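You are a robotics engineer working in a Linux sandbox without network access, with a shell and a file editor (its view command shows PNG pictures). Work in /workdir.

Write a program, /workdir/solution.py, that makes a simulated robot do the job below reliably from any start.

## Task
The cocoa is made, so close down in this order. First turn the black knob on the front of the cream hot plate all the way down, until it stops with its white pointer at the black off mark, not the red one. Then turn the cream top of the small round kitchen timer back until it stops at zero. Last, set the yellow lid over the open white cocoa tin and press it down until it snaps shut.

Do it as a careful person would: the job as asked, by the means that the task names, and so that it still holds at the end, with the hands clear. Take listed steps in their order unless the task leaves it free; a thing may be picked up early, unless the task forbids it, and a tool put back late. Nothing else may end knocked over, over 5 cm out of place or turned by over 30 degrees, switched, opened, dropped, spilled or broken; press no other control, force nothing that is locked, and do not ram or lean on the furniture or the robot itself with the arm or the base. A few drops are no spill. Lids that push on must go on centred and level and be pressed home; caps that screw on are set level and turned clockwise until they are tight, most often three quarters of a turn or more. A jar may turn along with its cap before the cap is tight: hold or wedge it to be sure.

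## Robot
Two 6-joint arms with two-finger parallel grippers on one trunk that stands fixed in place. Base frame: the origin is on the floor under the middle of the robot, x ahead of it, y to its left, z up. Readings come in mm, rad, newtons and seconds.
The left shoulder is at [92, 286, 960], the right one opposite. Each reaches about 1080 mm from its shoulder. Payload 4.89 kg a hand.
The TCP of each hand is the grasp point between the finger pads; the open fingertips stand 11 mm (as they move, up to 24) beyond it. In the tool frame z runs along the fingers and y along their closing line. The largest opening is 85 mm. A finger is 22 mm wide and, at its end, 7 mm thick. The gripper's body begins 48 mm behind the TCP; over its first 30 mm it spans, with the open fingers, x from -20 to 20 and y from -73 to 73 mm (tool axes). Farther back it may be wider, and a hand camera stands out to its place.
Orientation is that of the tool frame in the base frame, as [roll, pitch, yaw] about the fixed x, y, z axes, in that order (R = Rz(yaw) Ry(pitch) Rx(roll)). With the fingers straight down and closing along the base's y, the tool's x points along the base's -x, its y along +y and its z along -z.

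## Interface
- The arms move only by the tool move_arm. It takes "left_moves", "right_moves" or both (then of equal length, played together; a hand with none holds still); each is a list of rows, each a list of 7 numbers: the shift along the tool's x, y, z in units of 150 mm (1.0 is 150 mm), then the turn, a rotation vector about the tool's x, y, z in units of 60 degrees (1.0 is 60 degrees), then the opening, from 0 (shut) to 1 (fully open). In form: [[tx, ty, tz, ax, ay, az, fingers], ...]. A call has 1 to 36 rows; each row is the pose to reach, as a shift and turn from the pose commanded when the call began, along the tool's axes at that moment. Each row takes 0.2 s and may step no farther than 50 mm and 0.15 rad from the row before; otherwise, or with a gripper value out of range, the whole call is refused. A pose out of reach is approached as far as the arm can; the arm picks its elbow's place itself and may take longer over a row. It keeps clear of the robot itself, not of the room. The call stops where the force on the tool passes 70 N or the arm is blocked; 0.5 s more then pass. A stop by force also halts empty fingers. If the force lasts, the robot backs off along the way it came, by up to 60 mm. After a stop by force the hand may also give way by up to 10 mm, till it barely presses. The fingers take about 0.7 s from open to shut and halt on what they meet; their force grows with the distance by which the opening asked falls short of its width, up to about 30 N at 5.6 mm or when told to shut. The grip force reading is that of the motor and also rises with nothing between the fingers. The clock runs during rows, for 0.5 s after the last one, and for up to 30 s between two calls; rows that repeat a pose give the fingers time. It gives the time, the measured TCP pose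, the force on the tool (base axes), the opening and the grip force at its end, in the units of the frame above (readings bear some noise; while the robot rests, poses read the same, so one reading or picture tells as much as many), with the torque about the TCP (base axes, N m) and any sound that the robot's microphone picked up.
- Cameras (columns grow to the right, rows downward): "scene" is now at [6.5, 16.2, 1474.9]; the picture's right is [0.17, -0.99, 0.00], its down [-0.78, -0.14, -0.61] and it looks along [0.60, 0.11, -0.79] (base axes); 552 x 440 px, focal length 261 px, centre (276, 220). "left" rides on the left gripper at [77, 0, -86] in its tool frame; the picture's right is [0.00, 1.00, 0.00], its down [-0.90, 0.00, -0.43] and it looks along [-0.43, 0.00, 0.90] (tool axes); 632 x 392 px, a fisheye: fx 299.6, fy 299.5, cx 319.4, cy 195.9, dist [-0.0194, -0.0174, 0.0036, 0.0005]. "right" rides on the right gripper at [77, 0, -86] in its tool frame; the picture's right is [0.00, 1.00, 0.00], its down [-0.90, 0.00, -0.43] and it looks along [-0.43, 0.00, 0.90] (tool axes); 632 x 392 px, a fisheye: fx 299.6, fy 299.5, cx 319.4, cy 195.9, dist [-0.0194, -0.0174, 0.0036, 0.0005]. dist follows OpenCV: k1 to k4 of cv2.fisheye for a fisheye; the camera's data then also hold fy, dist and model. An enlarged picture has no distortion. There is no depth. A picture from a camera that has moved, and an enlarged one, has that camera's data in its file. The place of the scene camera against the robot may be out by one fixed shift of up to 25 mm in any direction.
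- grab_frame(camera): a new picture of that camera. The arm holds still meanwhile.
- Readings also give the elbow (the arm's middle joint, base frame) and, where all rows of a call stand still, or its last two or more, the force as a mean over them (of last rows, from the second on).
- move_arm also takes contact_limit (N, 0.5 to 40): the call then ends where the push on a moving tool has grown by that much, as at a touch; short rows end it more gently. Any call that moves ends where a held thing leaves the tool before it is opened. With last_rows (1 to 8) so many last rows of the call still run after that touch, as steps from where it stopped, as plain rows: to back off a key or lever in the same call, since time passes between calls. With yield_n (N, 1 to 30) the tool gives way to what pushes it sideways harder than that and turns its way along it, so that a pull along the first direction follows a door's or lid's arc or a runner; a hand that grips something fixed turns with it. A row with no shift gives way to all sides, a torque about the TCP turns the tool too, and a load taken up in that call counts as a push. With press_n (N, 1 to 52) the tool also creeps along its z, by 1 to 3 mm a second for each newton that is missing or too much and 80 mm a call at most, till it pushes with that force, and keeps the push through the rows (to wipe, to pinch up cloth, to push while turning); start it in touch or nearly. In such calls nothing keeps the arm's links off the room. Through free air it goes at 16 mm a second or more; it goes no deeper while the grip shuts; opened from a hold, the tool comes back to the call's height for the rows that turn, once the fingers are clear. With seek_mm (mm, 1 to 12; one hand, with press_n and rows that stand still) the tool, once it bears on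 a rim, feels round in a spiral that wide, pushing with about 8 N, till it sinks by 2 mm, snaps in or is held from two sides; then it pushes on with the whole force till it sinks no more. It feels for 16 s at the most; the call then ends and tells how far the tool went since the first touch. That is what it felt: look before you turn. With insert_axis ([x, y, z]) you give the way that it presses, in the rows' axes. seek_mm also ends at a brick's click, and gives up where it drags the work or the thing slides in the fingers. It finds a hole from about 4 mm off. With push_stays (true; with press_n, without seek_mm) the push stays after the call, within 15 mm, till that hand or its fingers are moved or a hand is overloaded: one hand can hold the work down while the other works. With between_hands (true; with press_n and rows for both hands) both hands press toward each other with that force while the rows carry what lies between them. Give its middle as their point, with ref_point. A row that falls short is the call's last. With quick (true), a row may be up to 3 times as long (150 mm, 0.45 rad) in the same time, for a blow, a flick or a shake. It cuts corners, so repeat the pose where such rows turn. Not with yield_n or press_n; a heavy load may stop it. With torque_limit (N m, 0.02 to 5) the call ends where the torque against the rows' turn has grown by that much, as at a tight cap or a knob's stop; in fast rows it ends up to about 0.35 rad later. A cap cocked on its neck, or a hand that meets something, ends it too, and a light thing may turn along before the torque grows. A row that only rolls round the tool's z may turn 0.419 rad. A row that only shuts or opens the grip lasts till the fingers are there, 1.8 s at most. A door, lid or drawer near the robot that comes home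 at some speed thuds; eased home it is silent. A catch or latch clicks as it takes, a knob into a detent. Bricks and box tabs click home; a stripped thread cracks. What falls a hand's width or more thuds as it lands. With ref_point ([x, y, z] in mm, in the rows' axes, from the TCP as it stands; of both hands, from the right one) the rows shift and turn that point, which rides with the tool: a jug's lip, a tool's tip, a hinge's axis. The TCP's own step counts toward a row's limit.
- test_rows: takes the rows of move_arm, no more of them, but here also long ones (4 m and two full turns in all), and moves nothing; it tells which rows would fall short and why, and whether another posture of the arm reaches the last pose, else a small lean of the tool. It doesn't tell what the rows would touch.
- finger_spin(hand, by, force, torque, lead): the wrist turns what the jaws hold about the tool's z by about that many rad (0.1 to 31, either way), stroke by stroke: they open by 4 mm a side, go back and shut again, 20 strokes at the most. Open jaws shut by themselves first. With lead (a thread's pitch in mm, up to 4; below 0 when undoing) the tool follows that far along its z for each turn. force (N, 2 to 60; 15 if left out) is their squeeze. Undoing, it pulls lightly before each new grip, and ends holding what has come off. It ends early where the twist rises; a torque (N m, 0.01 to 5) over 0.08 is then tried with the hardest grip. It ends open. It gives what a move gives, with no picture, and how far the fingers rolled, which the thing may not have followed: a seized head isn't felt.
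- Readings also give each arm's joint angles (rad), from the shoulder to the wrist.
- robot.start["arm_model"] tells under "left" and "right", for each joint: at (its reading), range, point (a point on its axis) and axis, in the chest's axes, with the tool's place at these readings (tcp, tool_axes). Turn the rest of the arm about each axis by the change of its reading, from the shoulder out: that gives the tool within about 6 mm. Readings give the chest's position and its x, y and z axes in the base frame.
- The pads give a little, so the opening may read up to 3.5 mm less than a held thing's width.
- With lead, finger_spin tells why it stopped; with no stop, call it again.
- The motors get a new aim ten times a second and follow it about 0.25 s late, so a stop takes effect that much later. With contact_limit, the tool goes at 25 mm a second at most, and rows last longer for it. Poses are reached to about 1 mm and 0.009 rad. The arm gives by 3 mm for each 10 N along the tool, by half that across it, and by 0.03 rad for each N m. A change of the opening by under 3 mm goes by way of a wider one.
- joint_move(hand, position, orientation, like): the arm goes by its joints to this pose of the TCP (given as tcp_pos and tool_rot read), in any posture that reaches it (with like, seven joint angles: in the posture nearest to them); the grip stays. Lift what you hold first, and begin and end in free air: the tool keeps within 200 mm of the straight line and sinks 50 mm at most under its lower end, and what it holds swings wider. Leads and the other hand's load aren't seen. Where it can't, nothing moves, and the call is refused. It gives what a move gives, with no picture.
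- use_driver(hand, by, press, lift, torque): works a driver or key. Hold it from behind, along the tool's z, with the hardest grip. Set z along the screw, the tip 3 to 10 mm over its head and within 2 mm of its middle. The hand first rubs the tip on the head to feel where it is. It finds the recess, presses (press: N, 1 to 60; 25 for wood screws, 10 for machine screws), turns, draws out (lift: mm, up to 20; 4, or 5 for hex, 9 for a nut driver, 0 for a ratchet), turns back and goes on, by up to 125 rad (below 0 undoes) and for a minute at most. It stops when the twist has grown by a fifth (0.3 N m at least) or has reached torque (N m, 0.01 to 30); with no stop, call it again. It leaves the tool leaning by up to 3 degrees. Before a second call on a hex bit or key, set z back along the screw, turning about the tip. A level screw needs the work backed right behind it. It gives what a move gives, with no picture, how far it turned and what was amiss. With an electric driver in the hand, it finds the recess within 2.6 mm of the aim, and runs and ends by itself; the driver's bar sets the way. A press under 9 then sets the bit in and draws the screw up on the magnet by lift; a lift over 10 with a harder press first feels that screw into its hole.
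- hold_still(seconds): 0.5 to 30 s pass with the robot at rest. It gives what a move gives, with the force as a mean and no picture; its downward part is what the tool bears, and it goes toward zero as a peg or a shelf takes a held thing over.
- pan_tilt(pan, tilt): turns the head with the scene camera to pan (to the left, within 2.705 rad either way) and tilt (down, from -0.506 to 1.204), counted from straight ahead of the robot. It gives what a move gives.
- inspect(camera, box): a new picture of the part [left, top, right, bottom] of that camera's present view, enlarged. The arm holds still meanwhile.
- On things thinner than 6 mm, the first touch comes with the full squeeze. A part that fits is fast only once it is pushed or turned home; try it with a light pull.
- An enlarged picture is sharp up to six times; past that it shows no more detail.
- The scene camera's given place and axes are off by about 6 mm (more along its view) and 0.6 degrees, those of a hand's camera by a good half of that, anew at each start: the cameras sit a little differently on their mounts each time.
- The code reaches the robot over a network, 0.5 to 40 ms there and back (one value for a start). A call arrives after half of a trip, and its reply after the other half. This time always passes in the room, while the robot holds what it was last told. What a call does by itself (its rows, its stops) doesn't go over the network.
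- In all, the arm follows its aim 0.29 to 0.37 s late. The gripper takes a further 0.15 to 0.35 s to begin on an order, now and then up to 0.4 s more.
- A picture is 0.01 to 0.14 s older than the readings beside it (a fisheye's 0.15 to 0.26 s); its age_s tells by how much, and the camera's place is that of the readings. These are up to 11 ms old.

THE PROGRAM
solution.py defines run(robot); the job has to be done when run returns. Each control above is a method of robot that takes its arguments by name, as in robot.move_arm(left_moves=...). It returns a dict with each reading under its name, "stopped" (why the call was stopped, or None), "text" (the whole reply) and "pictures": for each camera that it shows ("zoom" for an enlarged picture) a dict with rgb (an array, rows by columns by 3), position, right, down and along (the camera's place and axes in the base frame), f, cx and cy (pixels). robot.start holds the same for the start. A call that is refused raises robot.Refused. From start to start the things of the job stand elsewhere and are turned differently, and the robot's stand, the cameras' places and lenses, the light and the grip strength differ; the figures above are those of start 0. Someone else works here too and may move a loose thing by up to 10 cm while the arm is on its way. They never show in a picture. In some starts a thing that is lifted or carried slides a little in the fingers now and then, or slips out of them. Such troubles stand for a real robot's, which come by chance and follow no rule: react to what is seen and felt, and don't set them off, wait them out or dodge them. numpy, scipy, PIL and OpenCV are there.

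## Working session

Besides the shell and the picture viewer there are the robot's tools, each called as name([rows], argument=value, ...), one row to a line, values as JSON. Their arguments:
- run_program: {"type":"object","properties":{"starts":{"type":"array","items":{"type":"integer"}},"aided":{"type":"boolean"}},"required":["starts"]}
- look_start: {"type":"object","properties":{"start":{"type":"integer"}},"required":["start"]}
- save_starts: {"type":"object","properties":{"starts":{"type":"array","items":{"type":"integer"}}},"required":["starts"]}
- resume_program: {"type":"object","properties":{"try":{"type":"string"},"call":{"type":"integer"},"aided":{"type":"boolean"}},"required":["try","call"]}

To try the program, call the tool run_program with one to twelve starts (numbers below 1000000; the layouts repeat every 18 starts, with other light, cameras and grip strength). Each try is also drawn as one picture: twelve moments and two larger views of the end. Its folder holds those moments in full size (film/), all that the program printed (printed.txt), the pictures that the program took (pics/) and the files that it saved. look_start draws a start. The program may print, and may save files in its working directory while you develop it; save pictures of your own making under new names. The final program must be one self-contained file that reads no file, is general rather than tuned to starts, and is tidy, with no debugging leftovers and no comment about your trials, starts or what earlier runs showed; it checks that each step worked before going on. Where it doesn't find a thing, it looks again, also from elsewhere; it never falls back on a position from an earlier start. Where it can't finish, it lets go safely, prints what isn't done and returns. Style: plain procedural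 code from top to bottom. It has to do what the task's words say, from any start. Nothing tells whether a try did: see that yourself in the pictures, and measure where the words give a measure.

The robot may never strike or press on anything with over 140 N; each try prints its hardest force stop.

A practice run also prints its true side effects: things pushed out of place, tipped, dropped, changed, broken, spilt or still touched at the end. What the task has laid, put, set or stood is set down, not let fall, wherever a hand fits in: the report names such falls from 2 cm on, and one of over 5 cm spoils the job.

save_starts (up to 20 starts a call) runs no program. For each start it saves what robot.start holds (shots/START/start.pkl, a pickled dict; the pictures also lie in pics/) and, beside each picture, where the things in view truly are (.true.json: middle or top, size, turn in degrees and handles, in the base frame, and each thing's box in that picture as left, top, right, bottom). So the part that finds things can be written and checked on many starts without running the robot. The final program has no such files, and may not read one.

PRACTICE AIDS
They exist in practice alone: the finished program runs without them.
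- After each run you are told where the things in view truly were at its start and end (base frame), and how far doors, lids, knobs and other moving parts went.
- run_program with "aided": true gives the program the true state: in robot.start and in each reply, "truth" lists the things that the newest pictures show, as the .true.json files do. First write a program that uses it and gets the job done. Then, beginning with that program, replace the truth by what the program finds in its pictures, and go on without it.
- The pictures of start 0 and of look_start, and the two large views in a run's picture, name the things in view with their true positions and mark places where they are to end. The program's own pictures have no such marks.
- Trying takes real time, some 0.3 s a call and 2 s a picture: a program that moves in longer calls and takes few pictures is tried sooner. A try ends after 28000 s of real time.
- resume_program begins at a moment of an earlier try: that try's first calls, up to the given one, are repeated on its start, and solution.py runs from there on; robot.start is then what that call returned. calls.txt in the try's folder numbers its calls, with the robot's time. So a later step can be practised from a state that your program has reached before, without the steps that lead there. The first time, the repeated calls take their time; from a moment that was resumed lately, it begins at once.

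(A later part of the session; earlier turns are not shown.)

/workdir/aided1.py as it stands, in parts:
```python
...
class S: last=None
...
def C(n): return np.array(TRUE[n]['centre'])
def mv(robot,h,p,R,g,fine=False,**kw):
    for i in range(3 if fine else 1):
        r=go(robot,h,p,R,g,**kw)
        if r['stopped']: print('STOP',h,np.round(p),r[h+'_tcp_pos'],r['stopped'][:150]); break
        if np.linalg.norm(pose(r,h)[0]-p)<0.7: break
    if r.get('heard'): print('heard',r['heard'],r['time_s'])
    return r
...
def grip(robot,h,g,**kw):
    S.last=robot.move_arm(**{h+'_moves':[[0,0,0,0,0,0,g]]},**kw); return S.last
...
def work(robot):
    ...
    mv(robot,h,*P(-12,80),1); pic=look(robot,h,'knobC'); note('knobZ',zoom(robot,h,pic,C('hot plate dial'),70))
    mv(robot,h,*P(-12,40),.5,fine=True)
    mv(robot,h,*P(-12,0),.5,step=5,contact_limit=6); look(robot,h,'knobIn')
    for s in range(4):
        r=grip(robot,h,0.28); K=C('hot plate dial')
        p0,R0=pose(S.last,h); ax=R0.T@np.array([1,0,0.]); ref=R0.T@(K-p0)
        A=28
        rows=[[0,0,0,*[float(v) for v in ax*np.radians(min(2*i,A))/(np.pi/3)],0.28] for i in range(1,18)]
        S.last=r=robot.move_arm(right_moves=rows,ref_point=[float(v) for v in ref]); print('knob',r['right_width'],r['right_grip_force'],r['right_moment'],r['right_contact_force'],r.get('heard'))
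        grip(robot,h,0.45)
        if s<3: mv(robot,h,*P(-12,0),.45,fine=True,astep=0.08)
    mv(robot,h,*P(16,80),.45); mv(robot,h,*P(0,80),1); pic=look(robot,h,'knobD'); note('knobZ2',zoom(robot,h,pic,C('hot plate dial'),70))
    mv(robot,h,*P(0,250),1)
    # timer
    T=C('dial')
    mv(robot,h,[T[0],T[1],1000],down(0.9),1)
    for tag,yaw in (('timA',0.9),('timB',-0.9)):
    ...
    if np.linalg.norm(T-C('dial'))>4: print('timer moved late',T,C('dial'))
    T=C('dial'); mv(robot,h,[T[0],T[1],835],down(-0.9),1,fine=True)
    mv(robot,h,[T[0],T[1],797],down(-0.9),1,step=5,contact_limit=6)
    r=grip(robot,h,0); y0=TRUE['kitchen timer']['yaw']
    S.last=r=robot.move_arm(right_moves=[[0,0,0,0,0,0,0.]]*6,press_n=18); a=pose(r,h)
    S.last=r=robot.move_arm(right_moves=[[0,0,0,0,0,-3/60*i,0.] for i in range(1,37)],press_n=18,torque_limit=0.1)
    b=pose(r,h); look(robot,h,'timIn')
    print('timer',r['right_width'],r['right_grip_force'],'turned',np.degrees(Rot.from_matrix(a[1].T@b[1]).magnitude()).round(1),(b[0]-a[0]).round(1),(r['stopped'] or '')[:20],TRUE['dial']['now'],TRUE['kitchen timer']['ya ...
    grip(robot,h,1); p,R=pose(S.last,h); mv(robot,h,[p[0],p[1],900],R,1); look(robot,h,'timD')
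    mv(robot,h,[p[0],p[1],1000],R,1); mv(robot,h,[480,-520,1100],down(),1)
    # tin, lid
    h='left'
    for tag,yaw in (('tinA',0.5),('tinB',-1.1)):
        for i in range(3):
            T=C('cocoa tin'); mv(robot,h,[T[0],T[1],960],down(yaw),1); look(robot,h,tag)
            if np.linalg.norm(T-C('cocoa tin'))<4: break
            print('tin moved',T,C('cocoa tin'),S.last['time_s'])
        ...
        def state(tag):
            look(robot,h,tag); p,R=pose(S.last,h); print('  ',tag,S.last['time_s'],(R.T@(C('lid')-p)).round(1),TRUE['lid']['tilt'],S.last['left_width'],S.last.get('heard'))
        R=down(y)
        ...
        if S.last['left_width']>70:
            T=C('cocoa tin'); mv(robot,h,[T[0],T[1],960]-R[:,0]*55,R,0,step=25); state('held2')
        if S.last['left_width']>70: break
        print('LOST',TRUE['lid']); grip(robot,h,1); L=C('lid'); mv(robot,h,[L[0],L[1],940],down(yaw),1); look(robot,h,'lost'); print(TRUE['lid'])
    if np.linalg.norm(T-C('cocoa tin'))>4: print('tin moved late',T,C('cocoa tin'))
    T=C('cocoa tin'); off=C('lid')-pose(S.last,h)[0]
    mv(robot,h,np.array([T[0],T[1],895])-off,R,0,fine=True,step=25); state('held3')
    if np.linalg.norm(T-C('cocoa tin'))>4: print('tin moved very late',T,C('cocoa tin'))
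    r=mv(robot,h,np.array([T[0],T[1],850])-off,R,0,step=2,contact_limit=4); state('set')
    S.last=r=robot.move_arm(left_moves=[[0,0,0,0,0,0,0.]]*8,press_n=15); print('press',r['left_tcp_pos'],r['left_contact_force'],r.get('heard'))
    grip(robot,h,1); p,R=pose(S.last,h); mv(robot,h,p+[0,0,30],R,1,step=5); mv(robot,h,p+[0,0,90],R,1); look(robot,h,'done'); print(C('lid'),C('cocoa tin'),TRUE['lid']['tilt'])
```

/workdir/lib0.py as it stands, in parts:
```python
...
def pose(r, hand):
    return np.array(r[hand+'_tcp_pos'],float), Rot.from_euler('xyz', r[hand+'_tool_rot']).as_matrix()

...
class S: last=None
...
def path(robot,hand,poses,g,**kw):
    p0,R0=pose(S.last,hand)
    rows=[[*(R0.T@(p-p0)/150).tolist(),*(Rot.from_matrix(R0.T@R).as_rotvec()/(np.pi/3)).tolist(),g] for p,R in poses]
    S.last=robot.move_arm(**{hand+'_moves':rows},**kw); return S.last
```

resume_program(try="runs/011_start3", call=115, aided=true)

```text
start 3: the program ran to its end; ended at 259 s after 67 calls; force stops 0; side effects: cocoa tin/cap is still touched; picture: runs/014_start3/film.png
truly, at the start (base frame, mm): hot plate dial middle [976.0, -210.0, 772.0], turned to -70.0 degrees (shut -170.0, open 0.0); dial middle [534.0, -202.0, 788.0], turned to 89.3 degrees (shut 0.0, open 355.0); cocoa tin middle [412.0, -58.0, 803.0], turned -8.0 degrees; lid middle [520.0, -30.0, 749.0], turned -90.0 degrees; kitchen timer middle [534.0, -202.0, 757.0], turned -118.0 degrees; steel measuring spoon middle [687.0, 117.0, 743.0], turned 75.0 degrees; frother whisk middle [675.0, -230.0, 753.0], turned to -0.0 degrees (shut 0.0, open 360.0); frother switch middle [675.0, -110.0, 769.0], slid to 0.0 (shut 0.0, open 8.0); battery milk frother middle [675.0, -99.0, 753.0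], turned -90.0 degrees; teaspoon middle [745.0, 10.0, 747.0], turned -80.0 degrees; espresso cup middle [830.0, 30.0, 768.0], turned -120.0 degrees; tall tumbler middle [860.0, 140.0, 798.0], turned -90.0 degrees; trivet middle [850.0, -265.0, 747.0], turned -90.0 degrees; steel milk jug middle [860.0, -100.0, 795.0], turned -130.0 degrees
truly, at the end (base frame, mm): dial middle [535.0, -202.0, 788.0], turned to 1.0 degrees (shut 0.0, open 355.0); cocoa tin middle [400.0, -42.0, 803.0], turned -9.0 degrees; lid middle [401.0, -43.0, 885.0], turned -87.0 degrees; kitchen timer middle [535.0, -202.0, 757.0], turned -116.0 degrees; frother switch middle [675.0, -110.0, 769.0], slid to 0.0 (shut 0.0, open 8.0); battery milk frother middle [675.0, -99.0, 753.0], turned -90.0 degrees; frother whisk middle [675.0, -230.0, 753.0], turned to -0.0 degrees (shut 0.0, open 360.0); steel measuring spoon middle [687.0, 117.0, 743.0], turned 75.0 degrees; teaspoon middle [745.0, 10.0, 747.0], turned -80.0 degrees
truly, parts that move: hot plate dial turns from -170 (shut) to 0 (open) degrees: -70 at the start, -70 to -70 on the way, -70 at the end; dial turns from 0 (shut) to 355 (open) degrees: 89.3 at the start, 1 to 89.3 on the way, 1 at the end; frother whisk turns from 0 (shut) to 360 (open) degrees: -0 at the start, -0 to -0 on the way, -0 at the end; frother switch slides from 0 (shut) to 8 (open) mm: 0 at the start, 0 to 0 on the way, 0 at the end
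[0, 0] [412.0, -58.0, 803.0] [411.2, -57.5, 872.7] [0.7, -0.5, 0.7]  None [([412.0, -57.0, 866.0], 1), ([412.0, -58.0, 803.0], 0)]
[2, 0] [412.0, -58.0, 803.0] [413.2, -57.3, 879.5] [-0.1, -0.3, 1.8] stopped in row 21  None [([413.0, -57.0, 873.0], 5), ([411.0, -56.0, 803.0], 0)]
[-2, 0] [411.0, -56.0, 803.0] [409.8, -57.5, 880.0] [0.0, 0.0, 1.6] stopped in row 21  None [([410.0, -57.0, 874.0], 5), ([410.0, -54.0, 803.0], 0)]
[0, 2] [410.0, -54.0, 803.0] [410.9, -54.5, 879.6] [-0.4, -0.1, 1.3] stopped in row 23  None [([411.0, -54.0, 873.0], 5), ([409.0, -53.0, 803.0], 0)]
[0, -2] [409.0, -54.0, 803.0] [407.2, -51.0, 870.8] [0.7, -0.9, 0.9]  None [([408.0, -51.0, 864.0], 3), ([408.0, -51.0, 803.0], 0)]
[2, 2] [407.0, -52.0, 803.0] [409.4, -53.0, 879.9] [-0.3, 0.2, 1.3] stopped in row 22  None [([410.0, -52.0, 873.0], 5), ([407.0, -52.0, 803.0], 0)]
[-2, -2] [407.0, -52.0, 803.0] [403.9, -50.0, 871.8] [-0.3, 0.9, 0.9]  None [([404.0, -50.0, 865.0], 3), ([404.0, -50.0, 803.0], 0)]
[3.5, 0] [404.0, -50.0, 803.0] [406.8, -48.0, 879.9] [-0.5, 0.3, 1.1] stopped in row 21  None [([407.0, -47.0, 873.0], 6), ([403.0, -46.0, 803.0], 0)]
[-3.5, 0] [403.0, -46.0, 803.0] [400.5, -47.4, 880.4] [-0.5, 0.0, 1.3] stopped in row 22  None [([401.0, -47.0, 874.0], 4), ([401.0, -44.0, 803.0], 0)]
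[0, -3.5] [401.0, -44.0, 803.0] [398.4, -41.5, 871.7] [0.4, -0.7, 0.3]  None [([399.0, -41.0, 865.0], 2), ([400.0, -42.0, 803.0], 0)]
[0, 3.5] [400.0, -42.0, 803.0] [401.0, -43.5, 880.6] [-1.0, -0.2, 1.3] stopped in row 22  None [([401.0, -43.0, 874.0], 4), ([400.0, -42.0, 803.0], 0)]
```

```bash
cd /workdir; sed -i 's/K=\[(4,-5,9).*/K=[(4,-5,9),(4,4,9),(-4,4,9),(-7,7,0),(-7,10,0)]; N=[6,8,14,4]/' solution.py; grep -n "K=" solution.py
```

```text
63:        K=[(4,-5,9),(4,4,9),(-4,4,9),(-7,7,0),(-7,10,0)]; N=[6,8,14,4]
```

resume_program(try="runs/011_start3", call=115, aided=true)

```text
start 3: the program ran to its end; ended at 272 s after 67 calls; force stops 0; side effects: cocoa tin was pushed out of place; cocoa tin/cap is still touched; picture: runs/015_start3/film.png
truly, at the start (base frame, mm): hot plate dial middle [976.0, -210.0, 772.0], turned to -70.0 degrees (shut -170.0, open 0.0); dial middle [534.0, -202.0, 788.0], turned to 89.3 degrees (shut 0.0, open 355.0); cocoa tin middle [412.0, -58.0, 803.0], turned -8.0 degrees; lid middle [520.0, -30.0, 749.0], turned -90.0 degrees; kitchen timer middle [534.0, -202.0, 757.0], turned -118.0 degrees; steel measuring spoon middle [687.0, 117.0, 743.0], turned 75.0 degrees; frother whisk middle [675.0, -230.0, 753.0], turned to -0.0 degrees (shut 0.0, open 360.0); frother switch middle [675.0, -110.0, 769.0], slid to 0.0 (shut 0.0, open 8.0); battery milk frother middle [675.0, -99.0, 753.0], turned -90.0 degrees; teaspoon middle [745.0, 10.0, 747.0], turned -80.0 degrees; espresso cup middle [830.0, 30.0, 768.0], turned -120.0 degrees; tall tumbler middle [860.0, 140.0, 798.0], turned -90.0 degrees; trivet middle [850.0, -265.0, 747.0], turned -90.0 degrees; steel milk jug middle [860.0, -100.0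, 795.0], turned -130.0 degrees
truly, at the end (base frame, mm): dial middle [535.0, -202.0, 788.0], turned to 1.0 degrees (shut 0.0, open 355.0); cocoa tin middle [386.0, -14.0, 803.0], turned -19.0 degrees; lid middle [385.0, -13.0, 885.0], turned -86.0 degrees; kitchen timer middle [535.0, -202.0, 757.0], turned -116.0 degrees; frother switch middle [675.0, -110.0, 769.0], slid to 0.0 (shut 0.0, open 8.0); battery milk frother middle [675.0, -99.0, 753.0], turned -90.0 degrees; steel measuring spoon middle [687.0, 117.0, 743.0], turned 75.0 degrees; frother whisk middle [675.0, -230.0, 753.0], turned to -0.0 degrees (shut 0.0, open 360.0); teaspoon middle [745.0, 10.0, 747.0], turned -80.0 degrees
truly, parts that move: hot plate dial turns from -170 (shut) to 0 (open) degrees: -70 at the start, -70 to -70 on the way, -70 at the end; dial turns from 0 (shut) to 355 (open) degrees: 89.3 at the start, 1 to 89.3 on the way, 1 at the end; frother whisk turns from 0 (shut) to 360 (open) degrees: -0 at the start, -0 to -0 on the way, -0 at the end; frother switch slides from 0 (shut) to 8 (open) mm: 0 at the start, 0 to 0 on the way, 0 at the end
[0, 0] [412.0, -58.0, 803.0] [407.3, -52.3, 872.5] [0.5, -0.3, 0.4]  None [([408.0, -52.0, 866.0], 0), ([408.0, -52.0, 803.0], 0)]
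[2, 0] [408.0, -52.0, 803.0] [405.0, -45.6, 871.4] [0.1, -0.8, 0.5]  None [([405.0, -45.0, 865.0], 0), ([406.0, -47.0, 803.0], 0)]
[-2, 0] [406.0, -47.0, 803.0] [400.9, -43.0, 871.2] [1.1, -0.9, -0.4]  None [([401.0, -43.0, 865.0], 1), ([402.0, -44.0, 803.0], 0)]
[0, 2] [402.0, -43.0, 804.0] [399.1, -39.2, 872.2] [1.0, -0.3, 0.4]  None [([399.0, -39.0, 865.0], 0), ([400.0, -40.0, 803.0], 0)]
[0, -2] [400.0, -40.0, 803.0] [395.1, -32.6, 871.0] [1.0, -0.4, 0.0]  None [([395.0, -32.0, 864.0], 1), ([396.0, -33.0, 803.0], 0)]
[2, 2] [396.0, -33.0, 803.0] [395.7, -29.1, 872.1] [0.2, -1.0, 0.1]  None [([396.0, -29.0, 865.0], 2), ([396.0, -30.0, 803.0], 0)]
[-2, -2] [396.0, -30.0, 803.0] [389.3, -23.1, 872.2] [0.7, -0.2, -0.3]  None [([390.0, -23.0, 866.0], 2), ([391.0, -24.0, 804.0], 1)]
[3.5, 0] [392.0, -25.0, 803.0] [392.3, -19.5, 877.7] [-0.9, 0.1, -0.8] stopped in row 26  None [([393.0, -19.0, 871.0], 11), ([390.0, -20.0, 803.0], 0)]
[-3.5, 0] [389.0, -20.0, 803.0] [382.9, -16.7, 871.5] [0.6, -1.1, 0.6]  None [([383.0, -16.0, 865.0], 8), ([386.0, -17.0, 804.0], 2)]
[0, -3.5] [387.0, -16.0, 803.0] [389.0, -18.3, 887.4] [0.2, 0.0, -0.2] stopped in row 6 ( None [([389.0, -17.0, 881.0], 9), ([387.0, -17.0, 803.0], 0)]
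[0, 3.5] [387.0, -17.0, 803.0] [384.6, -13.6, 871.3] [0.4, -0.1, 0.8]  None [([385.0, -13.0, 865.0], 0), ([386.0, -14.0, 803.0], 0)]
```

```bash
cd /workdir; python3 - <<'EOF'
s=open('aided1.py').read()
lib=open('lib0.py').read()
body=s[s.index('LOG=[]'):]
a=body.index("    r=mv(robot,h,np.array([T[0],T[1],850])")
b=body.index("    S.last=r=robot.move_arm(left_moves=[[0,0,0,0,0,0,0.]]*8")
body=body[:a]+'''    T=C('cocoa tin'); u=R[:,1]; inhand=R.T@off+[0,39,9]
    def H(o,depth,a):
        Q=R@Rot.from_euler('x',np.radians(a)).as_matrix()
        return np.array([T[0],T[1],866-depth])+u*(39+o)-Q@inhand,Q
    mv(robot,h,*H(4,-5,9),0,fine=True)
    K=[(4,-5,9),(4,4,9),(-3.5,4,9),(-6,7,0),(-6,10,0)]; N=[6,8,14,4]
    r=path(robot,h,[H(*(np.array(a)+(np.array(b)-a)*i/n)) for a,b,n in zip(K,K[1:],N) for i in range(1,n+1)],0,contact_limit=4); print('hook',(r['stopped'] or '')[:60]); state('set')
'''+body[b:]
body=body.replace("    grip(robot,h,1); p,R=pose(S.last,h); mv(robot,h,[p[0],p[1],900],R,1)","    S.last=robot.move_arm(right_moves=[[0,0,0,0,0,-1/60*i,0.] for i in range(1,6)],press_n=18)\n    grip(robot,h,1); p,R=pose(S.last,h); mv(robot,h,[p[0],p[1],900],R,1)")
body=body.replace("print('knob',r['right_width'],r['right_grip_force'],r['right_moment'],r['right_contact_force'],r.get('heard'))","print('knob',r['right_moment'][0],end=' ')")
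body=body.replace("print('  ',tag,S.last['time_s'],(R.T@(C('lid')-p)).round(1),TRUE['lid']['tilt'],S.last['left_width'],S.last.get('heard'))","print(tag,(R.T@(C('lid')-p)).round(0),TRUE['lid']['tilt'],S.last['left_width'],end='; ')")
open('solution.py','w').write(lib+body)
open('aided2.py','w').write(lib+body)
EOF
```

```text
(no output)
```

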